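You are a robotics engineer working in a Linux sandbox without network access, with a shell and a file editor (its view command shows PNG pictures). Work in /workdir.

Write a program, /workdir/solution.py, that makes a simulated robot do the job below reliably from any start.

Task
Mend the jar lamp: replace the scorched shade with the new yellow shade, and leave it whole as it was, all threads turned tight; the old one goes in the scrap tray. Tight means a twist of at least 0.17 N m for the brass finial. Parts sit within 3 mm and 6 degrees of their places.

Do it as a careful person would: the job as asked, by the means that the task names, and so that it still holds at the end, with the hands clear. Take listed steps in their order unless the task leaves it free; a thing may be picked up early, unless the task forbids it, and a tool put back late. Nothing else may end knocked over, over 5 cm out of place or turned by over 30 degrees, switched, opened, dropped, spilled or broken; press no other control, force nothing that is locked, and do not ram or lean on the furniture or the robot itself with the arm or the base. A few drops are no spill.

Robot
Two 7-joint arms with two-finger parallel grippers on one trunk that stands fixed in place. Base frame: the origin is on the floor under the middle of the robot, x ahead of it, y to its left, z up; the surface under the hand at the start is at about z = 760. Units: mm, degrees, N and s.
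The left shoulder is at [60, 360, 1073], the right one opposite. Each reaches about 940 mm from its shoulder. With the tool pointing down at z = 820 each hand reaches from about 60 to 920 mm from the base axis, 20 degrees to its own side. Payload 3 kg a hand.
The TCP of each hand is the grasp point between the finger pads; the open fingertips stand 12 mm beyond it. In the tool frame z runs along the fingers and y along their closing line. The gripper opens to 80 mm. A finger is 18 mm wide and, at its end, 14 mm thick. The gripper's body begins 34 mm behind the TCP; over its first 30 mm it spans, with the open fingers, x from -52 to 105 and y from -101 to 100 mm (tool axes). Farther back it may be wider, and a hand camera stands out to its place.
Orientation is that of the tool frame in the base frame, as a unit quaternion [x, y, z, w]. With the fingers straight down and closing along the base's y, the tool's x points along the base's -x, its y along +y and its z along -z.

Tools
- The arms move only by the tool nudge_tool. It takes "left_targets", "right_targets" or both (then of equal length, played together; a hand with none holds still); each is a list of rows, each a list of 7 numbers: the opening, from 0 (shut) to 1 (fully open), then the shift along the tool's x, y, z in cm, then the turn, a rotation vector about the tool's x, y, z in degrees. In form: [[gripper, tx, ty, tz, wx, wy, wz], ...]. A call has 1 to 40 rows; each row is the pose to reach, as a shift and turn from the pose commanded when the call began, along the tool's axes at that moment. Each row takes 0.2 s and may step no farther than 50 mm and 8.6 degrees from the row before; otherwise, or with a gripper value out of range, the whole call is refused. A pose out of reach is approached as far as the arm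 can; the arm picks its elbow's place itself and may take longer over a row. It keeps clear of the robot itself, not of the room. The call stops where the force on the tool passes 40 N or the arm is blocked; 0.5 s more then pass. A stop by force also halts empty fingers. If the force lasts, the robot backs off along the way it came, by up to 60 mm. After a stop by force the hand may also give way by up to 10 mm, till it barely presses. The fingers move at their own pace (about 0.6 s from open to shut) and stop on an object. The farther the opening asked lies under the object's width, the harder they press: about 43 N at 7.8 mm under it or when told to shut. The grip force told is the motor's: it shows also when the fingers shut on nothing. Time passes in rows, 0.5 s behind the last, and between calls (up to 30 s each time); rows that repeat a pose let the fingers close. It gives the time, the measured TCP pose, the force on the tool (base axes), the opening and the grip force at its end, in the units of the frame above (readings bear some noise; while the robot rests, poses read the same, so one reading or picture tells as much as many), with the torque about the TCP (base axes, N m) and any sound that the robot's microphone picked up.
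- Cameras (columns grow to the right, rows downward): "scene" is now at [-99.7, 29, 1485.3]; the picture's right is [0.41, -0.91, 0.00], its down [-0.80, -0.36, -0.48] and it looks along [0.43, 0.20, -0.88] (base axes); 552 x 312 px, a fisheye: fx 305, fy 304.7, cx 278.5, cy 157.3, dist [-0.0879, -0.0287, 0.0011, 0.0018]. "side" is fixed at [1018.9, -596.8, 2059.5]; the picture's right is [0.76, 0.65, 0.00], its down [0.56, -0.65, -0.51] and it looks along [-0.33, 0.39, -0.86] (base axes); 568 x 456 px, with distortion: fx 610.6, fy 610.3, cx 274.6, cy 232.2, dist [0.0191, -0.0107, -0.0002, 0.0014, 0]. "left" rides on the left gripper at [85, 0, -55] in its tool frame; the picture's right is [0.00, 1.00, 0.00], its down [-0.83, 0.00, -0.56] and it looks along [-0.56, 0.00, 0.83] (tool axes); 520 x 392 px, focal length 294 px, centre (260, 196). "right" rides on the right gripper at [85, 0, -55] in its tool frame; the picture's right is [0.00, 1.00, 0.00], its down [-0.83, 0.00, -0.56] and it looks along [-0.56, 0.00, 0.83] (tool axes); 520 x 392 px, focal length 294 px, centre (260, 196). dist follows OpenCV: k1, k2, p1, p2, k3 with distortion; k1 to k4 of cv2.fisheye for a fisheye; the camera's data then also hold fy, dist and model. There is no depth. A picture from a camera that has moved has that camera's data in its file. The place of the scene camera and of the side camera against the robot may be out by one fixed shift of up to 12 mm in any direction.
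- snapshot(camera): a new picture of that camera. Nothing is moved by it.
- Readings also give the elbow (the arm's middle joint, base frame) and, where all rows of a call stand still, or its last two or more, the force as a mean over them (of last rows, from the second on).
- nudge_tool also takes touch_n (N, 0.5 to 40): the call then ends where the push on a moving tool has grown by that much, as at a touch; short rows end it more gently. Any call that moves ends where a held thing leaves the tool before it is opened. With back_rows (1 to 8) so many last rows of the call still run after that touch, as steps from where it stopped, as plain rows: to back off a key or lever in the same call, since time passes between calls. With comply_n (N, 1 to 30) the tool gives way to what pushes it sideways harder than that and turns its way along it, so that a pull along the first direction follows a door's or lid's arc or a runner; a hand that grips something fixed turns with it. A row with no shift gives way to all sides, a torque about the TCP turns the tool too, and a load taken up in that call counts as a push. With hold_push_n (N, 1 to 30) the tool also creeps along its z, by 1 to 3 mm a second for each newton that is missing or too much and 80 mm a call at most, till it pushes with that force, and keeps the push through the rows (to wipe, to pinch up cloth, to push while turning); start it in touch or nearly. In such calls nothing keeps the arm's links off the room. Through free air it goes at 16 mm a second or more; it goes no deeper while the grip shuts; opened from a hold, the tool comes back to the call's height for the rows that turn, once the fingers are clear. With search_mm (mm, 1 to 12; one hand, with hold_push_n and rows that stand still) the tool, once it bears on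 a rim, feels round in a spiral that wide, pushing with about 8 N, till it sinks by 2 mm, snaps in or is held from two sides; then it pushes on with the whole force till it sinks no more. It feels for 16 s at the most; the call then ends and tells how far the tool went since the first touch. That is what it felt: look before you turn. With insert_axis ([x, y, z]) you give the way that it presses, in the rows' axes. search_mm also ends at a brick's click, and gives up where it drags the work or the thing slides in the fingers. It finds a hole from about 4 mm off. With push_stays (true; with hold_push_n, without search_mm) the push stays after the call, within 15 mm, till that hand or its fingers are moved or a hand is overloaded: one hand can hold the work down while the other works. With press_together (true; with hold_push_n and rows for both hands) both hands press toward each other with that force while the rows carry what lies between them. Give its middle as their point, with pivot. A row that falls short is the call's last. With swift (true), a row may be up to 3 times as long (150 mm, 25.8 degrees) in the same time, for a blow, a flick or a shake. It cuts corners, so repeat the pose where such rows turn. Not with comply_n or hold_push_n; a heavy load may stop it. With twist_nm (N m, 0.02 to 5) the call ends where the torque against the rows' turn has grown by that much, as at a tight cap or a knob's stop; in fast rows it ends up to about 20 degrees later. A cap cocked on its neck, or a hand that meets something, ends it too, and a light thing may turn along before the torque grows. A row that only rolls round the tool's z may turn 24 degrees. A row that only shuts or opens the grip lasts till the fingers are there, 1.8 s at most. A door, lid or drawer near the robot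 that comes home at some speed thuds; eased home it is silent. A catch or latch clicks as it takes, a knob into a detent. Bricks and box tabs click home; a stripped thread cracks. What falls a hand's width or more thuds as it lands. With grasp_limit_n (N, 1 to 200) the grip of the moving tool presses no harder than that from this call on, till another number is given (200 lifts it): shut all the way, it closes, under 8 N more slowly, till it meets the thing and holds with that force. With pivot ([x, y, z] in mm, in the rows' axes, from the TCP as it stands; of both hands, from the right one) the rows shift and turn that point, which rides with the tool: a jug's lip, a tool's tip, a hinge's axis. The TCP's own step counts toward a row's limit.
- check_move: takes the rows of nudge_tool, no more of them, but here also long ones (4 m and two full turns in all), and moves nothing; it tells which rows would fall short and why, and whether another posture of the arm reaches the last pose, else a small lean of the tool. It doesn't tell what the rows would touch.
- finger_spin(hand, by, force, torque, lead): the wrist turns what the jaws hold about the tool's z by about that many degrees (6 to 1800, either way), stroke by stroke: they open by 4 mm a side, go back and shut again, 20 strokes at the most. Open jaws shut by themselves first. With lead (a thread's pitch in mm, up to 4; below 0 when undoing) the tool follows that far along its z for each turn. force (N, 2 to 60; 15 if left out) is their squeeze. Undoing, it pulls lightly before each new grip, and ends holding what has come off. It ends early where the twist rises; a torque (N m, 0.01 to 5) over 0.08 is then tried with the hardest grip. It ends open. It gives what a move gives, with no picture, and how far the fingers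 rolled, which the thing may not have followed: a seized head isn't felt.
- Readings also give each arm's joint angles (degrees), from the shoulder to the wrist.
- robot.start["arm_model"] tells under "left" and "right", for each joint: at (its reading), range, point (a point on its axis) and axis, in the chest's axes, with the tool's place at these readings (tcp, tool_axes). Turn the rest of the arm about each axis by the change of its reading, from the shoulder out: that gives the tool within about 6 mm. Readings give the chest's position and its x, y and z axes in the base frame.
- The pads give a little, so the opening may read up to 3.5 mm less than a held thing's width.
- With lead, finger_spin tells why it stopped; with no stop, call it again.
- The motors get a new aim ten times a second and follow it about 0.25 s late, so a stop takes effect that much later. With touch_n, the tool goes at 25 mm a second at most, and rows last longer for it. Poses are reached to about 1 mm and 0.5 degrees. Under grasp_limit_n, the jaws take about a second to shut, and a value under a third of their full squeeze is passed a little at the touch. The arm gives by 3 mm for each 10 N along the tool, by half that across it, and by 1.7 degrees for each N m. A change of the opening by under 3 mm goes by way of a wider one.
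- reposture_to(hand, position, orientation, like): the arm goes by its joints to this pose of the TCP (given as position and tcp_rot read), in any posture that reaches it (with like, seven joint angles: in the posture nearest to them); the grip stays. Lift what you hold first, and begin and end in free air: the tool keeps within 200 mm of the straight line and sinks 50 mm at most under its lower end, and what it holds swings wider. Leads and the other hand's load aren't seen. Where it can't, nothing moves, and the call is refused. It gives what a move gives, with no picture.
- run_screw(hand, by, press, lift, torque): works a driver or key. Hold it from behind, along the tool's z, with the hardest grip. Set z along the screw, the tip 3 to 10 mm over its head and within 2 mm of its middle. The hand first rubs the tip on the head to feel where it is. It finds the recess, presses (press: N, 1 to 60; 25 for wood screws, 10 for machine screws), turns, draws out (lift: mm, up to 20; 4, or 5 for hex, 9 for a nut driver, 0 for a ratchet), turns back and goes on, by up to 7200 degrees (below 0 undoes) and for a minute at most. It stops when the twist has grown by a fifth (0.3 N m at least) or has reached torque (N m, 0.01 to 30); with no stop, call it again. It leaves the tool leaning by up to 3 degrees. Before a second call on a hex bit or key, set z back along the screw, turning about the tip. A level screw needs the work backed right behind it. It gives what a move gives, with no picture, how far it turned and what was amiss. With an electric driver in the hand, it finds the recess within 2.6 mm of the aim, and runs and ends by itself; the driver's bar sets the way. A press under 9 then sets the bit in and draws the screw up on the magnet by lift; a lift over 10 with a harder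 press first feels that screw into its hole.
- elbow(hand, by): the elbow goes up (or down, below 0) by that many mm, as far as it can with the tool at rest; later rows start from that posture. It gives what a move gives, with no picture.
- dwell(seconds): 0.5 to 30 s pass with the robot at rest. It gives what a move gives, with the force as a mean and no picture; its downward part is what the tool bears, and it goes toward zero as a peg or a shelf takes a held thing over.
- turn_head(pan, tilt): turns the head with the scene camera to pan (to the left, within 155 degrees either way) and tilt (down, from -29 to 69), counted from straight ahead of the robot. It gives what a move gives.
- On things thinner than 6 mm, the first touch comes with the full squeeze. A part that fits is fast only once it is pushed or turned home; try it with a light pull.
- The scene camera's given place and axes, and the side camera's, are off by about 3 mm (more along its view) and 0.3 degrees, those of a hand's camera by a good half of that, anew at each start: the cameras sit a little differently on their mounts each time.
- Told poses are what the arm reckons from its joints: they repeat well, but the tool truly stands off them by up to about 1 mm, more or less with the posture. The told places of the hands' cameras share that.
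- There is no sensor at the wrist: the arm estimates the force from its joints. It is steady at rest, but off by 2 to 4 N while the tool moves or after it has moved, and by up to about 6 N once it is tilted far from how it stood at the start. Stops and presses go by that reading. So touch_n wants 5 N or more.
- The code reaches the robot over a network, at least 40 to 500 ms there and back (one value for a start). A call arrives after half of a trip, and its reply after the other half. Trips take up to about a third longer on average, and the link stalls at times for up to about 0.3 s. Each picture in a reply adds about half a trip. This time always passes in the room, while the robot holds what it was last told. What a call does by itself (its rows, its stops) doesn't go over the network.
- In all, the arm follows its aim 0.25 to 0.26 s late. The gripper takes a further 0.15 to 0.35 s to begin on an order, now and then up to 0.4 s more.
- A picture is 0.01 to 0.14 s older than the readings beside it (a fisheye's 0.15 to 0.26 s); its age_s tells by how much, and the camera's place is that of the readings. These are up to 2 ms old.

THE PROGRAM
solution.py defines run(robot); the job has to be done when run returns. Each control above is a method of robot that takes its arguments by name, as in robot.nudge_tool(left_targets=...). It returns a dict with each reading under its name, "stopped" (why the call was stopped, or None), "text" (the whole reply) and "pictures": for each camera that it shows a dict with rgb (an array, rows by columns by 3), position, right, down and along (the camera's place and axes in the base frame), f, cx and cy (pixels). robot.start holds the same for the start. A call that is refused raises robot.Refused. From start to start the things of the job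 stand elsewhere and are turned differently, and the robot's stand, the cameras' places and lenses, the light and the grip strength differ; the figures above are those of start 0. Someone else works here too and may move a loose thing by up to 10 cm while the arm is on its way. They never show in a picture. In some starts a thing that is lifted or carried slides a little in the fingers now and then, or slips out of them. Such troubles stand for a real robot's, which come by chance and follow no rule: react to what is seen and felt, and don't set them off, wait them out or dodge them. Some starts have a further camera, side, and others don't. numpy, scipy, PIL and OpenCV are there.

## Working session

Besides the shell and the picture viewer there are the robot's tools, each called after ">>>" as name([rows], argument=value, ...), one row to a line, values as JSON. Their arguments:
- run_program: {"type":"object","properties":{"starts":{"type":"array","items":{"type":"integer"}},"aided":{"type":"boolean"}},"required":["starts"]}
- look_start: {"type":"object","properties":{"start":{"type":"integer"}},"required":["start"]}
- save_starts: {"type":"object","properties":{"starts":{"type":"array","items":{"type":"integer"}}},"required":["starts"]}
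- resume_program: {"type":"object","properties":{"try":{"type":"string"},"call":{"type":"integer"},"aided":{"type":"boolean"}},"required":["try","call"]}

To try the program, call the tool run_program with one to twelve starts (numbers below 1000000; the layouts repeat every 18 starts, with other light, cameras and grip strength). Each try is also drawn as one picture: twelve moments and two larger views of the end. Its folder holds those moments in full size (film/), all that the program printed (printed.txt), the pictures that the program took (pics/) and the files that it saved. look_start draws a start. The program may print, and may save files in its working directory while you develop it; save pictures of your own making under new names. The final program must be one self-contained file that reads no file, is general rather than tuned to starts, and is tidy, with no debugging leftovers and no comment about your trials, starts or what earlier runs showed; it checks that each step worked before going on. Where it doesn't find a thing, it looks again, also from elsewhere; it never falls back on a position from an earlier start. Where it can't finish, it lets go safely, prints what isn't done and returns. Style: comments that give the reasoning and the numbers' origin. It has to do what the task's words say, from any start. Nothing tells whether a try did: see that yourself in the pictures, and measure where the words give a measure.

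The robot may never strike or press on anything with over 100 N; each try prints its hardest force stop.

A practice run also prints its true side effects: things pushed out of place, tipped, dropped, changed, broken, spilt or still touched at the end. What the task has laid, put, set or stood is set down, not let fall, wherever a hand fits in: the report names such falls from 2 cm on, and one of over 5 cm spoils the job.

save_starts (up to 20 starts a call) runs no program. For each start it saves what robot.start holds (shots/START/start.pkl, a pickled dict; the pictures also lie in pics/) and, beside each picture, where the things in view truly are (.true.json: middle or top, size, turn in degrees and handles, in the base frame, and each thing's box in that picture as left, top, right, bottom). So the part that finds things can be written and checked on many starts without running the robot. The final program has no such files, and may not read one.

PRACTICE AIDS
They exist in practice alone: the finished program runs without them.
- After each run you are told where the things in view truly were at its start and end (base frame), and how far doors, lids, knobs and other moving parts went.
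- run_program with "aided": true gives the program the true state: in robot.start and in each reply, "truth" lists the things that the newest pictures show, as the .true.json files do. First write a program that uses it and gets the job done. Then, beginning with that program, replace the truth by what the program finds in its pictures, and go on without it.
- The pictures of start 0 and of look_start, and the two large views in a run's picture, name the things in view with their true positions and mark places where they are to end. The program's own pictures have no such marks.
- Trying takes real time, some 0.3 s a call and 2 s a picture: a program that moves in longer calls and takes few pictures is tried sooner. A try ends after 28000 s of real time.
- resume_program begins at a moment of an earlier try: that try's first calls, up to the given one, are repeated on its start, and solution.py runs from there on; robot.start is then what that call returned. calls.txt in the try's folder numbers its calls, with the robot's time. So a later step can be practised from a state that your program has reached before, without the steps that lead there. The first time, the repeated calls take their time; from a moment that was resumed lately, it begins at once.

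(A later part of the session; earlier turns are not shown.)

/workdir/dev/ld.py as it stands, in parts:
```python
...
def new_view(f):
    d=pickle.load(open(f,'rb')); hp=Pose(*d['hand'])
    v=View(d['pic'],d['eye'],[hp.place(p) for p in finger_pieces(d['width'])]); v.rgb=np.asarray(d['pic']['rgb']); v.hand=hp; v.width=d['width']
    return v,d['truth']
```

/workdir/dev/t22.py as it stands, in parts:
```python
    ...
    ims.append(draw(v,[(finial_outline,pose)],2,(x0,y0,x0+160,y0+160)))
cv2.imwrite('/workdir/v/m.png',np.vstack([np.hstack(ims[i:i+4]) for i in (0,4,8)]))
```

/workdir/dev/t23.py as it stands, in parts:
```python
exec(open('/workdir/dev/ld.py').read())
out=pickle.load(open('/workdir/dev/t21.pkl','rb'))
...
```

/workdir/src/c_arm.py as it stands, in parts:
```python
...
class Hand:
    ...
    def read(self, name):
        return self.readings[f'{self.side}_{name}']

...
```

>>> run_program(starts=[0,1,2,3,5,6,7,9,11,13,15,16], aided=true)

```text
start 0: the program ran to its end; ended at 679 s after 518 calls; force stops 0; side effects: none; picture: runs/026_start0/film.png
truly, at the start (base frame, mm): blue jar lamp middle [601.0, -41.0, 849.0], turned -105.0 degrees; yellow shade middle [648.0, 373.0, 805.0], turned -134.0 degrees; brass finial middle [601.0, -41.0, 944.0], turned -105.0 degrees; scorched shade middle [601.0, -41.0, 890.0], turned -105.0 degrees; scrap tray top [611.0, -317.0, 764.0], turned -84.0 degrees; scrap tray middle [611.0, -317.0, 780.0], turned -84.0 degrees
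truly, at the end (base frame, mm): blue jar lamp middle [602.0, -40.0, 849.0], turned -106.0 degrees; yellow shade middle [602.0, -40.0, 890.0], turned 132.0 degrees; brass finial middle [602.0, -40.0, 944.0], turned 173.0 degrees; scorched shade middle [610.0, -319.0, 809.0], turned -30.0 degrees; scrap tray top [611.0, -317.0, 764.0], turned -84.0 degrees
truly, parts that move: peg lever turns from 0 (shut) to 15 (open) degrees: -0 at the start, -0 to -0 on the way, -0 at the end; peg lever turns from 0 (shut) to 15 (open) degrees: 7.3 at the start, 7.3 to 7.3 on the way, 7.3 at the end; peg lever turns from 0 (shut) to 15 (open) degrees: 7.3 at the start, 7.3 to 7.3 on the way, 7.3 at the end; peg lever turns from 0 (shut) to 15 (open) degrees: -0 at the start, -0 to -0 on the way, -0 at the end; peg lever turns from 0 (shut) to 15 (open) degrees: -0 at the start, -0 to -0 on the way, -0 at the end; peg lever turns from 0 (shut) to 15 (open) degrees: 7.3 at the start, 7.3 to 7.3 on the way, 7.3 at the end; peg lever turns from 0 (shut) to 15 (open) degrees: -0 at the start, -0 to -0 on the way, -0 at the end; peg lever turns from 0 (shut) to 15 (open) degrees: -0 at the start, -0 to -0 on the way, -0 at the end
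faults {('scorched shade', 1, 2): (0.19, 5), ('yellow shade', 1, 3): (0.57, 23)}
Done: find the lamp, the yellow shade and the tray.
Done: take the finial off.
Setback: the scorched shade has left the fingers.
DROPPED scorched shade ([602.0, -41.0, 890.0], -103.0, 0) lamp (602,-41,935) tray (610,-319,803)
Done: put the scorched shade in the tray.
Setback: the yellow shade has left the fingers.
DROPPED yellow shade ([597.0, 136.0, 805.0], 159.0, 0) lamp (603,-42,935) tray (610,-319,803)
Done: seat the yellow shade on the lamp.
The finial stood a twist of 0.31 N m.
Done: screw the finial on tight.
Done: check the lamp.
calls 518 views 76 t 678.6

start 1: the program ran to its end; ended at 235 s after 168 calls; force stops 0; side effects: rp old was dropped, not set down; picture: runs/026_start1/film.png
truly, at the start (base frame, mm): blue jar lamp middle [638.0, -61.0, 849.0], turned -84.0 degrees; yellow shade middle [540.0, 153.0, 805.0], turned 142.0 degrees; brass finial middle [638.0, -61.0, 944.0], turned -84.0 degrees; scorched shade middle [638.0, -61.0, 890.0], turned -84.0 degrees; scrap tray top [545.0, -354.0, 764.0], turned -99.0 degrees; scrap tray middle [545.0, -354.0, 780.0], turned -99.0 degrees; tucking tool middle [786.0, 219.0, 765.0], turned -65.0 degrees; clothes peg middle [764.0, -330.0, 765.0], turned 60.0 degrees; peg lever middle [771.0, -330.0, 765.0], turned to -0.0 degrees (shut 0.0, open 15.0)
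truly, at the end (base frame, mm): blue jar lamp middle [638.0, -64.0, 849.0], turned -76.0 degrees; yellow shade middle [540.0, 153.0, 805.0], turned 142.0 degrees; brass finial middle [761.0, -296.0, 777.0], turned 119.0 degrees; scorched shade middle [600.0, -221.0, 831.0], turned -127.0 degrees; scrap tray top [545.0, -354.0, 764.0], turned -99.0 degrees
truly, parts that move: peg lever turns from 0 (shut) to 15 (open) degrees: -0 at the start, -0 to -0 on the way, -0 at the end; peg lever turns from 0 (shut) to 15 (open) degrees: 7.3 at the start, 7.3 to 7.3 on the way, 7.3 at the end; peg lever turns from 0 (shut) to 15 (open) degrees: -0 at the start, -0 to -0 on the way, -0 at the end; peg lever turns from 0 (shut) to 15 (open) degrees: 7.3 at the start, 7.3 to 7.3 on the way, 7.3 at the end; peg lever turns from 0 (shut) to 15 (open) degrees: -0 at the start, -0 to -0 on the way, -0 at the end; peg lever turns from 0 (shut) to 15 (open) degrees: -0 at the start, -0 to -0 on the way, -0 at the end; peg lever turns from 0 (shut) to 15 (open) degrees: 7.3 at the start, 7.3 to 7.3 on the way, 7.3 at the end; peg lever turns from 0 (shut) to 15 (open) degrees: -0 at the start, -0 to -0 on the way, -0 at the end
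faults {('scorched shade', 1, 3): (0.44, 22), ('yellow shade', 1, 4): (0.25, 16)}
Done: find the lamp, the yellow shade and the tray.
Done: take the finial off.
Setback: the scorched shade has left the fingers.
DROPPED scorched shade ([600.0, -221.0, 831.0], -127.0, 25) lamp (639,-64,935) tray (546,-356,802)
Stopped, as experiment. Not done: put the scorched shade in the tray; seat the yellow shade on the lamp; screw the finial on tight; check the lamp.
calls 168 views 25 t 234.6

start 2: the program ran to its end; ended at 781 s after 511 calls; force stops 0; side effects: none; picture: runs/026_start2/film.png
truly, at the start (base frame, mm): blue jar lamp middle [553.0, 173.0, 849.0], turned -56.0 degrees; yellow shade middle [507.0, 404.0, 805.0], turned -95.0 degrees; brass finial middle [553.0, 173.0, 944.0], turned -56.0 degrees; scorched shade middle [553.0, 173.0, 890.0], turned -56.0 degrees; scrap tray top [543.0, -253.0, 764.0], turned -82.0 degrees; scrap tray middle [543.0, -253.0, 780.0], turned -82.0 degrees; clothes peg middle [719.0, -125.0, 765.0], turned 78.0 degrees; peg lever middle [726.0, -123.0, 765.0], turned to -0.0 degrees (shut 0.0, open 15.0); clothes peg middle [857.0, 11.0, 910.0], turned 16.0 degrees; peg lever middle [862.0, 6.0, 907.0], turned to 7.3 degrees (shut 0.0, open 15.0); clothes peg middle [912.0, -141.0, 939.0], turned 26.0 degrees; peg lever middle [913.0, -135.0, 934.0], turned to 7.3 degrees (shut 0.0, open 15.0); clothes peg middle [714.0, -280.0, 765.0], turned 60.0 degrees; clothes peg middle [790.0, -162.0, 774.0], turned 22.0 degrees; peg lever middle [796.0, -166.0, 774.0], turned to -0.0 degrees (shut 0.0, open 15.0); peg lever middle [721.0, -280.0, 765.0], turned to -0.0 degrees (shut 0.0, open 15.0)
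truly, at the end (base frame, mm): blue jar lamp middle [553.0, 173.0, 849.0], turned -56.0 degrees; yellow shade middle [552.0, 174.0, 890.0], turned 63.0 degrees; brass finial middle [553.0, 173.0, 944.0], turned 158.0 degrees; scorched shade middle [541.0, -254.0, 809.0], turned -150.0 degrees; scrap tray top [543.0, -253.0, 764.0], turned -82.0 degrees
truly, parts that move: peg lever turns from 0 (shut) to 15 (open) degrees: -0 at the start, -0 to -0 on the way, -0 at the end; peg lever turns from 0 (shut) to 15 (open) degrees: 7.3 at the start, 7.3 to 7.3 on the way, 7.3 at the end; peg lever turns from 0 (shut) to 15 (open) degrees: 7.3 at the start, 7.3 to 7.3 on the way, 7.3 at the end; peg lever turns from 0 (shut) to 15 (open) degrees: -0 at the start, -0 to -0 on the way, -0 at the end; peg lever turns from 0 (shut) to 15 (open) degrees: -0 at the start, -0 to -0 on the way, -0 at the end; peg lever turns from 0 (shut) to 15 (open) degrees: 7.3 at the start, 7.3 to 7.3 on the way, 7.3 at the end; peg lever turns from 0 (shut) to 15 (open) degrees: -0 at the start, -0 to -0 on the way, -0 at the end; peg lever turns from 0 (shut) to 15 (open) degrees: -0 at the start, -0 to -0 on the way, -0 at the end
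faults {('scorched shade', 1, 2): (0.48, 19), ('yellow shade', 1, 4): (0.93, 15)}
Done: find the lamp, the yellow shade and the tray.
Done: take the finial off.
Setback: the scorched shade has left the fingers.
DROPPED scorched shade ([552.0, 173.0, 890.0], -55.0, 0) lamp (553,174,935) tray (543,-252,801)
Done: put the scorched shade in the tray.
Setback: the yellow shade has left the fingers.
DROPPED yellow shade ([552.0, 174.0, 890.0], -175.0, 0) lamp (553,174,935) tray (541,-253,802)
Done: seat the yellow shade on the lamp.
The finial stood a twist of 0.38 N m.
Done: screw the finial on tight.
Done: check the lamp.
calls 511 views 73 t 780.4

start 3: the program ran to its end; ended at 258 s after 185 calls; force stops 0; side effects: none; picture: runs/026_start3/film.png
truly, at the start (base frame, mm): blue jar lamp middle [505.0, 131.0, 849.0], turned -95.0 degrees; yellow shade middle [607.0, 375.0, 805.0], turned -32.0 degrees; brass finial middle [505.0, 131.0, 944.0], turned -95.0 degrees; scorched shade middle [505.0, 131.0, 890.0], turned -95.0 degrees; scrap tray top [575.0, -190.0, 764.0], turned -113.0 degrees; clothes peg middle [907.0, 11.0, 910.0], turned 16.0 degrees; peg lever middle [912.0, 6.0, 907.0], turned to 7.3 degrees (shut 0.0, open 15.0); clothes peg middle [963.0, -141.0, 939.0], turned 26.0 degrees; peg lever middle [964.0, -135.0, 934.0], turned to 7.3 degrees (shut 0.0, open 15.0); clothes peg middle [769.0, -125.0, 765.0], turned 78.0 degrees; peg lever middle [776.0, -123.0, 765.0], turned to -0.0 degrees (shut 0.0, open 15.0); scrap tray middle [575.0, -190.0, 780.0], turned -113.0 degrees; peg lever middle [908.0, 16.0, 847.0], turned to 7.3 degrees (shut 0.0, open 15.0); clothes peg middle [903.0, 22.0, 846.0], turned 19.0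 degrees; front fabric margin middle [952.0, -69.0, 860.0], its own corners [[934.0, 5.0, 797.0], [936.0, 1.0, 794.0], [919.0, -5.0, 793.0], [917.0, -1.0, 796.0]], 37% lying open; clothes peg middle [840.0, -161.0, 774.0], turned 22.0 degrees
truly, at the end (base frame, mm): blue jar lamp middle [504.0, 131.0, 849.0], turned -92.0 degrees; yellow shade middle [607.0, 375.0, 805.0], turned -32.0 degrees; brass finial middle [710.0, 130.0, 777.0], turned 51.0 degrees; scorched shade middle [504.0, 131.0, 904.0], turned -93.0 degrees; scrap tray top [575.0, -190.0, 764.0], turned -113.0 degrees
truly, parts that move: peg lever turns from 0 (shut) to 15 (open) degrees: 7.3 at the start, 7.3 to 7.3 on the way, 7.3 at the end; peg lever turns from 0 (shut) to 15 (open) degrees: 7.3 at the start, 7.3 to 7.3 on the way, 7.3 at the end; peg lever turns from 0 (shut) to 15 (open) degrees: -0 at the start, -0 to -0 on the way, -0 at the end; peg lever turns from 0 (shut) to 15 (open) degrees: 7.3 at the start, 7.3 to 7.3 on the way, 7.3 at the end; peg lever turns from 0 (shut) to 15 (open) degrees: -0 at the start, -0 to -0 on the way, -0 at the end; peg lever turns from 0 (shut) to 15 (open) degrees: -0 at the start, -0 to -0 on the way, -0 at the end; peg lever turns from 0 (shut) to 15 (open) degrees: -0 at the start, -0 to -0 on the way, -0 at the end; peg lever turns from 0 (shut) to 15 (open) degrees: -0 at the start, -0 to -0 on the way, -0 at the end
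faults {('scorched shade', 1, 2): (0.37, 24), ('yellow shade', 1, 2): (0.11, 17)}
Done: find the lamp, the yellow shade and the tray.
Done: take the finial off.
Setback: the scorched shade has left the fingers.
DROPPED scorched shade ([504.0, 131.0, 904.0], -93.0, 7) lamp (504,131,935) tray (576,-190,803)
Stopped, as experiment. Not done: put the scorched shade in the tray; seat the yellow shade on the lamp; screw the finial on tight; check the lamp.
calls 185 views 28 t 258.3

start 5: the program ran to its end; ended at 739 s after 550 calls; force stops 0; side effects: none; picture: runs/026_start5/film.png
truly, at the start (base frame, mm): blue jar lamp middle [631.0, 14.0, 849.0], turned -109.0 degrees; yellow shade middle [584.0, 277.0, 805.0], turned 73.0 degrees; brass finial middle [631.0, 14.0, 944.0], turned -109.0 degrees; scorched shade middle [631.0, 14.0, 890.0], turned -109.0 degrees; scrap tray top [604.0, -232.0, 764.0], turned -168.0 degrees; scrap tray middle [604.0, -232.0, 780.0], turned -168.0 degrees; clothes peg middle [907.0, -139.0, 910.0], turned 16.0 degrees; peg lever middle [912.0, -144.0, 907.0], turned to 7.3 degrees (shut 0.0, open 15.0); tucking tool middle [786.0, 118.0, 765.0], turned -65.0 degrees; double-sided tape roll middle [800.0, 320.0, 766.0], turned -90.0 degrees; nozzle cap middle [972.0, 143.0, 934.0], turned -63.0 degrees; clothes peg middle [769.0, -275.0, 765.0], turned 78.0 degrees; peg lever middle [776.0, -273.0, 765.0], turned to -0.0 degrees (shut 0.0, open 15.0); glue nozzle middle [972.0, 143.0, 919.0], turned -63.0 degrees; clothes peg middle [903.0, -129.0, 846.0], turned 19.0 degrees; peg lever middle [908.0, -135.0, 847.0], turned to 7.3 degrees (shut 0.0, open 15.0)
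truly, at the end (base frame, mm): blue jar lamp middle [630.0, 15.0, 849.0], turned -108.0 degrees; yellow shade middle [629.0, 15.0, 890.0], turned 10.0 degrees; brass finial middle [630.0, 15.0, 944.0], turned 69.0 degrees; scorched shade middle [604.0, -233.0, 809.0], turned -149.0 degrees; scrap tray top [604.0, -232.0, 764.0], turned -168.0 degrees
truly, parts that move: peg lever turns from 0 (shut) to 15 (open) degrees: 7.3 at the start, 7.3 to 7.3 on the way, 7.3 at the end; peg lever turns from 0 (shut) to 15 (open) degrees: -0 at the start, -0 to -0 on the way, -0 at the end; peg lever turns from 0 (shut) to 15 (open) degrees: 7.3 at the start, 7.3 to 7.3 on the way, 7.3 at the end; peg lever turns from 0 (shut) to 15 (open) degrees: -0 at the start, -0 to -0 on the way, -0 at the end; peg lever turns from 0 (shut) to 15 (open) degrees: -0 at the start, -0 to -0 on the way, -0 at the end; peg lever turns from 0 (shut) to 15 (open) degrees: -0 at the start, -0 to -0 on the way, -0 at the end; kit box lid turns from 0 (shut) to 170 (open) degrees: 0 at the start, 0 to 0 on the way, 0 at the end; peg lever turns from 0 (shut) to 15 (open) degrees: 7.3 at the start, 7.3 to 7.3 on the way, 7.3 at the end
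faults {('scorched shade', 1, 2): (0.14, 8), ('yellow shade', 1, 2): (0.08, 15)}
Done: find the lamp, the yellow shade and the tray.
Done: take the finial off.
Setback: the scorched shade has left the fingers.
DROPPED scorched shade ([630.0, 15.0, 890.0], -107.0, 0) lamp (630,14,935) tray (604,-234,802)
Done: put the scorched shade in the tray.
Setback: the yellow shade has left the fingers.
DROPPED yellow shade ([584.0, 276.0, 805.0], 73.0, 0) lamp (631,15,935) tray (603,-232,802)
Done: seat the yellow shade on the lamp.
The finial stood a twist of 0.35 N m.
Done: screw the finial on tight.
Done: check the lamp.
calls 550 views 84 t 739.3

start 6: the program ran to its end; ended at 276 s after 179 calls; force stops 0; side effects: rp old was dropped, not set down; picture: runs/026_start6/film.png
truly, at the start (base frame, mm): blue jar lamp middle [583.0, 39.0, 849.0], turned -164.0 degrees; yellow shade middle [546.0, 240.0, 805.0], turned -119.0 degrees; brass finial middle [583.0, 39.0, 944.0], turned -164.0 degrees; scorched shade middle [583.0, 39.0, 890.0], turned -164.0 degrees; scrap tray top [592.0, -289.0, 764.0], turned -71.0 degrees
truly, at the end (base frame, mm): blue jar lamp middle [584.0, 37.0, 849.0], turned -161.0 degrees; yellow shade middle [546.0, 240.0, 805.0], turned -119.0 degrees; brass finial middle [480.0, -126.0, 777.0], turned -33.0 degrees; scorched shade middle [583.0, 21.0, 818.0], turned -167.0 degrees; scrap tray top [592.0, -289.0, 764.0], turned -71.0 degrees
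truly, parts that move: peg lever turns from 0 (shut) to 15 (open) degrees: 7.3 at the start, 7.3 to 7.3 on the way, 7.3 at the end; peg lever turns from 0 (shut) to 15 (open) degrees: 7.3 at the start, 7.3 to 7.3 on the way, 7.3 at the end; peg lever turns from 0 (shut) to 15 (open) degrees: -0 at the start, -0 to -0 on the way, -0 at the end; peg lever turns from 0 (shut) to 15 (open) degrees: -0 at the start, -0 to -0 on the way, -0 at the end; peg lever turns from 0 (shut) to 15 (open) degrees: -0 at the start, -0 to -0 on the way, -0 at the end; peg lever turns from 0 (shut) to 15 (open) degrees: -0 at the start, -0 to -0 on the way, -0 at the end; peg lever turns from 0 (shut) to 15 (open) degrees: 7.3 at the start, 7.3 to 7.3 on the way, 7.3 at the end; peg lever turns from 0 (shut) to 15 (open) degrees: 7.3 at the start, 7.3 to 7.3 on the way, 7.3 at the end
faults {('scorched shade', 1, 3): (0.03, 16), ('yellow shade', 1, 3): (0.51, 18)}
Done: find the lamp, the yellow shade and the tray.
Done: take the finial off.
Setback: the scorched shade has left the fingers.
DROPPED scorched shade ([583.0, 21.0, 818.0], -167.0, 11) lamp (585,37,935) tray (591,-289,801)
Stopped, as experiment. Not done: put the scorched shade in the tray; seat the yellow shade on the lamp; screw the finial on tight; check the lamp.
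calls 179 views 29 t 276.3

start 7: the program ran to its end; ended at 284 s after 170 calls; force stops 0; side effects: rp old was dropped, not set down; picture: runs/026_start7/film.png
truly, at the start (base frame, mm): blue jar lamp middle [586.0, -64.0, 849.0], turned -143.0 degrees; yellow shade middle [618.0, 161.0, 805.0], turned -169.0 degrees; brass finial middle [586.0, -64.0, 944.0], turned -143.0 degrees; scorched shade middle [586.0, -64.0, 890.0], turned -143.0 degrees; scrap tray top [612.0, -307.0, 764.0], turned -86.0 degrees; scrap tray middle [612.0, -307.0, 780.0], turned -86.0 degrees
truly, at the end (base frame, mm): blue jar lamp middle [586.0, -64.0, 849.0], turned -143.0 degrees; yellow shade middle [618.0, 161.0, 805.0], turned -169.0 degrees; brass finial middle [729.0, -156.0, 777.0], turned -64.0 degrees; scorched shade middle [617.0, -277.0, 827.0], turned 134.0 degrees; scrap tray top [612.0, -307.0, 764.0], turned -86.0 degrees
truly, parts that move: peg lever turns from 0 (shut) to 15 (open) degrees: -0 at the start, -0 to -0 on the way, -0 at the end; peg lever turns from 0 (shut) to 15 (open) degrees: 7.3 at the start, 7.3 to 7.3 on the way, 7.3 at the end; peg lever turns from 0 (shut) to 15 (open) degrees: 7.3 at the start, 7.3 to 7.3 on the way, 7.3 at the end; peg lever turns from 0 (shut) to 15 (open) degrees: -0 at the start, -0 to -0 on the way, -0 at the end; peg lever turns from 0 (shut) to 15 (open) degrees: 7.3 at the start, 7.3 to 7.3 on the way, 7.3 at the end; peg lever turns from 0 (shut) to 15 (open) degrees: -0 at the start, -0 to -0 on the way, -0 at the end; peg lever turns from 0 (shut) to 15 (open) degrees: -0 at the start, -0 to -0 on the way, -0 at the end; peg lever turns from 0 (shut) to 15 (open) degrees: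 -0 at the start, -0 to -0 on the way, -0 at the end
faults {('scorched shade', 1, 3): (0.63, 11), ('yellow shade', 1, 2): (0.66, 13)}
Done: find the lamp, the yellow shade and the tray.
Done: take the finial off.
Setback: the scorched shade has left the fingers.
DROPPED scorched shade ([617.0, -277.0, 827.0], 134.0, 16) lamp (586,-63,935) tray (611,-305,802)
Stopped, as experiment. Not done: put the scorched shade in the tray; seat the yellow shade on the lamp; screw the finial on tight; check the lamp.
calls 170 views 25 t 283.3

start 9: the program ran to its end; ended at 939 s after 578 calls; force stops 0; side effects: none; picture: runs/026_start9/film.png
truly, at the start (base frame, mm): blue jar lamp middle [573.0, 141.0, 849.0], turned -101.0 degrees; yellow shade middle [569.0, 339.0, 805.0], turned -168.0 degrees; brass finial middle [573.0, 141.0, 944.0], turned -101.0 degrees; scorched shade middle [573.0, 141.0, 890.0], turned -101.0 degrees; scrap tray top [539.0, -321.0, 764.0], turned -121.0 degrees; clothes peg middle [857.0, 11.0, 910.0], turned 16.0 degrees; peg lever middle [862.0, 6.0, 907.0], turned to 7.3 degrees (shut 0.0, open 15.0); scrap tray middle [539.0, -321.0, 780.0], turned -121.0 degrees; clothes peg middle [719.0, -125.0, 765.0], turned 78.0 degrees; clothes peg middle [912.0, -141.0, 939.0], turned 26.0 degrees; peg lever middle [726.0, -123.0, 765.0], turned to -0.0 degrees (shut 0.0, open 15.0); peg lever middle [913.0, -135.0, 934.0], turned to 7.3 degrees (shut 0.0, open 15.0)
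truly, at the end (base frame, mm): blue jar lamp middle [574.0, 142.0, 849.0], turned -101.0 degrees; yellow shade middle [573.0, 143.0, 890.0], turned 137.0 degrees; brass finial middle [574.0, 142.0, 944.0], turned 105.0 degrees; scorched shade middle [538.0, -322.0, 809.0], turned -150.0 degrees; scrap tray top [539.0, -321.0, 764.0], turned -121.0 degrees
truly, parts that move: peg lever turns from 0 (shut) to 15 (open) degrees: 7.3 at the start, 7.3 to 7.3 on the way, 7.3 at the end; peg lever turns from 0 (shut) to 15 (open) degrees: -0 at the start, -0 to -0 on the way, -0 at the end; peg lever turns from 0 (shut) to 15 (open) degrees: 7.3 at the start, 7.3 to 7.3 on the way, 7.3 at the end; peg lever turns from 0 (shut) to 15 (open) degrees: 7.3 at the start, 7.3 to 7.3 on the way, 7.3 at the end; peg lever turns from 0 (shut) to 15 (open) degrees: -0 at the start, -0 to -0 on the way, -0 at the end; peg lever turns from 0 (shut) to 15 (open) degrees: -0 at the start, -0 to -0 on the way, -0 at the end; peg lever turns from 0 (shut) to 15 (open) degrees: -0 at the start, -0 to -0 on the way, -0 at the end; peg lever turns from 0 (shut) to 15 (open) degrees: -0 at the start, -0 to -0 on the way, -0 at the end
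faults {('scorched shade', 1, 2): (0.58, 9), ('yellow shade', 1, 2): (0.65, 11)}
Done: find the lamp, the yellow shade and the tray.
Done: take the finial off.
Setback: the scorched shade has left the fingers.
DROPPED scorched shade ([574.0, 141.0, 890.0], -100.0, 0) lamp (574,143,935) tray (540,-322,803)
Done: put the scorched shade in the tray.
Setback: the yellow shade has left the fingers.
DROPPED yellow shade ([569.0, 340.0, 805.0], -168.0, 0) lamp (573,142,935) tray (537,-321,802)
Setback: the yellow shade has left the fingers.
DROPPED yellow shade ([575.0, 345.0, 805.0], -169.0, 0) lamp (573,143,935) tray (537,-321,802)
Done: seat the yellow shade on the lamp.
The finial stood a twist of 0.42 N m.
Done: screw the finial on tight.
Done: check the lamp.
calls 578 views 96 t 938.9

start 11: the program ran to its end; ended at 751 s after 557 calls; force stops 0; side effects: rp old was dropped, not set down; picture: runs/026_start11/film.png
truly, at the start (base frame, mm): blue jar lamp middle [615.0, 48.0, 849.0], turned -98.0 degrees; yellow shade middle [651.0, 369.0, 805.0], turned 132.0 degrees; brass finial middle [615.0, 48.0, 944.0], turned -98.0 degrees; scorched shade middle [615.0, 48.0, 890.0], turned -98.0 degrees; scrap tray top [651.0, -291.0, 764.0], turned -75.0 degrees; scrap tray middle [651.0, -291.0, 780.0], turned -75.0 degrees
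truly, at the end (base frame, mm): blue jar lamp middle [616.0, 51.0, 849.0], turned -94.0 degrees; yellow shade middle [616.0, 51.0, 890.0], turned -98.0 degrees; brass finial middle [616.0, 51.0, 944.0], turned -158.0 degrees; scorched shade middle [650.0, -296.0, 809.0], turned -150.0 degrees; scrap tray top [651.0, -291.0, 764.0], turned -75.0 degrees
truly, parts that move: peg lever turns from 0 (shut) to 15 (open) degrees: -0 at the start, -0 to -0 on the way, -0 at the end; peg lever turns from 0 (shut) to 15 (open) degrees: 7.3 at the start, 7.3 to 7.3 on the way, 7.3 at the end; peg lever turns from 0 (shut) to 15 (open) degrees: 7.3 at the start, 7.3 to 7.3 on the way, 7.3 at the end; peg lever turns from 0 (shut) to 15 (open) degrees: -0 at the start, -0 to -0 on the way, -0 at the end; peg lever turns from 0 (shut) to 15 (open) degrees: -0 at the start, -0 to -0 on the way, -0 at the end; peg lever turns from 0 (shut) to 15 (open) degrees: -0 at the start, -0 to -0 on the way, -0 at the end; peg lever turns from 0 (shut) to 15 (open) degrees: -0 at the start, -0 to -0 on the way, -0 at the end; peg lever turns from 0 (shut) to 15 (open) degrees: -0 at the start, -0 to -0 on the way, -0 at the end
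faults {('scorched shade', 1, 3): (0.97, 17), ('yellow shade', 1, 3): (0.44, 9)}
Done: find the lamp, the yellow shade and the tray.
Done: take the finial off.
Setback: the scorched shade has left the fingers.
DROPPED scorched shade ([650.0, -296.0, 809.0], -150.0, 0) lamp (616,51,935) tray (650,-291,802)
Done: put the scorched shade in the tray.
Setback: the yellow shade has left the fingers.
DROPPED yellow shade ([627.0, 223.0, 805.0], 76.0, 0) lamp (616,51,935) tray (649,-293,803)
Done: seat the yellow shade on the lamp.
The finial stood a twist of 0.36 N m.
Done: screw the finial on tight.
Done: check the lamp.
calls 557 views 97 t 750.5

start 13: the program ran to its end; ended at 753 s after 537 calls; force stops 0; side effects: rp old was dropped, not set down; picture: runs/026_start13/film.png
truly, at the start (base frame, mm): blue jar lamp middle [699.0, 15.0, 849.0], turned -102.0 degrees; yellow shade middle [701.0, 223.0, 805.0], turned -99.0 degrees; brass finial middle [699.0, 15.0, 944.0], turned -102.0 degrees; scorched shade middle [699.0, 15.0, 890.0], turned -102.0 degrees; scrap tray top [704.0, -462.0, 764.0], turned -102.0 degrees
truly, at the end (base frame, mm): blue jar lamp middle [700.0, 14.0, 849.0], turned -101.0 degrees; yellow shade middle [701.0, 14.0, 890.0], turned 17.0 degrees; brass finial middle [700.0, 14.0, 944.0], turned 117.0 degrees; scorched shade middle [704.0, -464.0, 809.0], turned -164.0 degrees; scrap tray top [704.0, -462.0, 764.0], turned -102.0 degrees
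truly, parts that move: peg lever turns from 0 (shut) to 15 (open) degrees: 7.3 at the start, 7.3 to 7.3 on the way, 7.3 at the end; peg lever turns from 0 (shut) to 15 (open) degrees: 7.3 at the start, 7.3 to 7.3 on the way, 7.3 at the end; peg lever turns from 0 (shut) to 15 (open) degrees: -0 at the start, -0 to -0 on the way, -0 at the end; peg lever turns from 0 (shut) to 15 (open) degrees: -0 at the start, -0 to -0 on the way, -0 at the end; peg lever turns from 0 (shut) to 15 (open) degrees: -0 at the start, -0 to -0 on the way, -0 at the end; peg lever turns from 0 (shut) to 15 (open) degrees: -0 at the start, -0 to -0 on the way, -0 at the end; peg lever turns from 0 (shut) to 15 (open) degrees: -0 at the start, -0 to -0 on the way, -0 at the end; peg lever turns from 0 (shut) to 15 (open) degrees: -0 at the start, -0 to -0 on the way, -0 at the end
faults {('scorched shade', 1, 3): (0.9, 20), ('yellow shade', 1, 3): (0.36, 12)}
Done: find the lamp, the yellow shade and the tray.
Done: take the finial off.
Setback: the scorched shade has left the fingers.
DROPPED scorched shade ([704.0, -464.0, 809.0], -164.0, 0) lamp (700,15,935) tray (704,-462,803)
Done: put the scorched shade in the tray.
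Setback: the yellow shade has left the fingers.
DROPPED yellow shade ([692.0, 147.0, 805.0], -154.0, 0) lamp (700,13,935) tray (703,-462,803)
Done: seat the yellow shade on the lamp.
The finial stood a twist of 0.34 N m.
Done: screw the finial on tight.
Done: check the lamp.
calls 537 views 79 t 753.0

start 15: the program ran to its end; ended at 866 s after 525 calls; force stops 0; side effects: none; picture: runs/026_start15/film.png
truly, at the start (base frame, mm): blue jar lamp middle [674.0, -45.0, 849.0], turned -43.0 degrees; yellow shade middle [592.0, 237.0, 805.0], turned -180.0 degrees; brass finial middle [674.0, -45.0, 944.0], turned -43.0 degrees; scorched shade middle [674.0, -45.0, 890.0], turned -43.0 degrees; scrap tray top [563.0, -306.0, 764.0], turned -76.0 degrees; nozzle cap middle [972.0, 243.0, 934.0], turned -63.0 degrees; tucking tool middle [786.0, 219.0, 765.0], turned -65.0 degrees; glue nozzle middle [972.0, 243.0, 919.0], turned -63.0 degrees
truly, at the end (base frame, mm): blue jar lamp middle [674.0, -44.0, 849.0], turned -44.0 degrees; yellow shade middle [675.0, -44.0, 890.0], turned -44.0 degrees; brass finial middle [674.0, -44.0, 944.0], turned -119.0 degrees; scorched shade middle [563.0, -307.0, 809.0], turned -30.0 degrees; scrap tray top [563.0, -306.0, 764.0], turned -76.0 degrees
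truly, parts that move: peg lever turns from 0 (shut) to 15 (open) degrees: 7.3 at the start, 7.3 to 7.3 on the way, 7.3 at the end; peg lever turns from 0 (shut) to 15 (open) degrees: 7.3 at the start, 7.3 to 7.3 on the way, 7.3 at the end; peg lever turns from 0 (shut) to 15 (open) degrees: -0 at the start, -0 to -0 on the way, -0 at the end; peg lever turns from 0 (shut) to 15 (open) degrees: -0 at the start, -0 to -0 on the way, -0 at the end; peg lever turns from 0 (shut) to 15 (open) degrees: 7.3 at the start, 7.3 to 7.3 on the way, 7.3 at the end; peg lever turns from 0 (shut) to 15 (open) degrees: -0 at the start, -0 to -0 on the way, -0 at the end; peg lever turns from 0 (shut) to 15 (open) degrees: -0 at the start, -0 to -0 on the way, -0 at the end; peg lever turns from 0 (shut) to 15 (open) degrees: -0 at the start, -0 to -0 on the way, -0 at the end
faults {('scorched shade', 1, 2): (0.29, 8), ('yellow shade', 1, 3): (0.51, 8)}
Done: find the lamp, the yellow shade and the tray.
Done: take the finial off.
Setback: the scorched shade has left the fingers.
DROPPED scorched shade ([674.0, -44.0, 890.0], -42.0, 0) lamp (674,-44,935) tray (562,-306,801)
Done: put the scorched shade in the tray.
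Setback: the yellow shade has left the fingers.
DROPPED yellow shade ([570.0, 214.0, 805.0], 90.0, 0) lamp (676,-44,935) tray (562,-307,802)
Done: seat the yellow shade on the lamp.
The finial stood a twist of 0.31 N m.
Done: screw the finial on tight.
Done: check the lamp.
calls 525 views 78 t 865.6

start 16: the program ran to its end; ended at 444 s after 262 calls; force stops 0; side effects: none; picture: runs/026_start16/film.png
truly, at the start (base frame, mm): blue jar lamp middle [611.0, 44.0, 849.0], turned -29.0 degrees; yellow shade middle [642.0, 319.0, 805.0], turned 126.0 degrees; brass finial middle [611.0, 44.0, 944.0], turned -29.0 degrees; scorched shade middle [611.0, 44.0, 890.0], turned -29.0 degrees; scrap tray top [620.0, -255.0, 764.0], turned -103.0 degrees; scrap tray middle [620.0, -255.0, 780.0], turned -103.0 degrees
truly, at the end (base frame, mm): blue jar lamp middle [612.0, 43.0, 849.0], turned -28.0 degrees; yellow shade middle [621.0, 156.0, 828.0], turned 101.0 degrees; brass finial middle [760.0, 165.0, 777.0], turned 93.0 degrees; scorched shade middle [618.0, -255.0, 809.0], turned -30.0 degrees; scrap tray top [620.0, -255.0, 764.0], turned -103.0 degrees
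truly, parts that move: peg lever turns from 0 (shut) to 15 (open) degrees: 7.3 at the start, 7.3 to 7.3 on the way, 7.3 at the end; peg lever turns from 0 (shut) to 15 (open) degrees: 7.3 at the start, 7.3 to 7.3 on the way, 7.3 at the end; peg lever turns from 0 (shut) to 15 (open) degrees: -0 at the start, -0 to -0 on the way, -0 at the end; peg lever turns from 0 (shut) to 15 (open) degrees: -0 at the start, -0 to -0 on the way, -0 at the end; kit box lid turns from 0 (shut) to 170 (open) degrees: 0 at the start, 0 to 0 on the way, 0 at the end; peg lever turns from 0 (shut) to 15 (open) degrees: -0 at the start, -0 to -0 on the way, -0 at the end; peg lever turns from 0 (shut) to 15 (open) degrees: -0 at the start, -0 to -0 on the way, -0 at the end; peg lever turns from 0 (shut) to 15 (open) degrees: -0 at the start, -0 to -0 on the way, -0 at the end
faults {('scorched shade', 1, 2): (0.41, 13), ('yellow shade', 1, 3): (0.64, 9)}
Done: find the lamp, the yellow shade and the tray.
Done: take the finial off.
Setback: the scorched shade has left the fingers.
DROPPED scorched shade ([612.0, 44.0, 890.0], -28.0, 0) lamp (611,45,935) tray (618,-253,803)
Done: put the scorched shade in the tray.
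Setback: the yellow shade has left the fingers.
DROPPED yellow shade ([621.0, 156.0, 828.0], 101.0, 22) lamp (612,43,935) tray (617,-254,802)
Stopped, as experiment. Not done: seat the yellow shade on the lamp; screw the finial on tight; check the lamp.
calls 262 views 43 t 443.4
```

```bash
cd /workdir && cat > dev/t24.py <<'E'
exec(open('/workdir/dev/ld.py').read())
ims=[]
for s in (1,3,6,7,16):
    fs=sorted(glob.glob(f'/workdir/runs/026_start{s}/view_*.pkl'))[-3:]
    for f in fs:
        v,t=new_view(f); im=v.rgb[:,:,::-1].copy(); cv2.putText(im,f'{s} {f[-7:-4]}',(5,20),0,0.7,(255,0,255),2); ims.append(cv2.resize(im,None,fx=0.8,fy=0.8))
    print(s,{k:x for k,x in t['yellow shade' if s==16 else 'scorched shade'].items() if k!='key'})
cv2.imwrite('/workdir/v/m.png',np.vstack([np.hstack(ims[i:i+3]) for i in range(0,15,3)]))
E
python3 dev/t24.py
```

```text
1 {'name': 'scorched shade', 'centre': [600.0, -221.0, 831.0], 'size': [142.0, 142.0, 90.0], 'yaw': -127.0, 'tilt': 25, 'foot_top_z': [750.0, 912.0], 'handles': [[640.0, -228.0, 875.0]]}
3 {'name': 'scorched shade', 'centre': [504.0, 131.0, 904.0], 'size': [142.0, 142.0, 90.0], 'yaw': -93.0, 'tilt': 7, 'foot_top_z': [846.0, 961.0], 'handles': [[553.0, 127.0, 938.0]]}
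6 {'name': 'scorched shade', 'centre': [583.0, 21.0, 818.0], 'size': [142.0, 142.0, 90.0], 'yaw': -167.0, 'tilt': 11, 'foot_top_z': [756.0, 879.0], 'handles': [[592.0, -30.0, 849.0]]}
7 {'name': 'scorched shade', 'centre': [617.0, -277.0, 827.0], 'size': [142.0, 142.0, 90.0], 'yaw': 134.0, 'tilt': 16, 'foot_top_z': [756.0, 898.0], 'handles': [[585.0, -317.0, 857.0]]}
16 {'name': 'yellow shade', 'centre': [621.0, 156.0, 828.0], 'size': [142.0, 142.0, 90.0], 'yaw': 101.0, 'tilt': 22, 'foot_top_z': [755.0, 901.0], 'handles': [[577.0, 164.0, 868.0]]}
```

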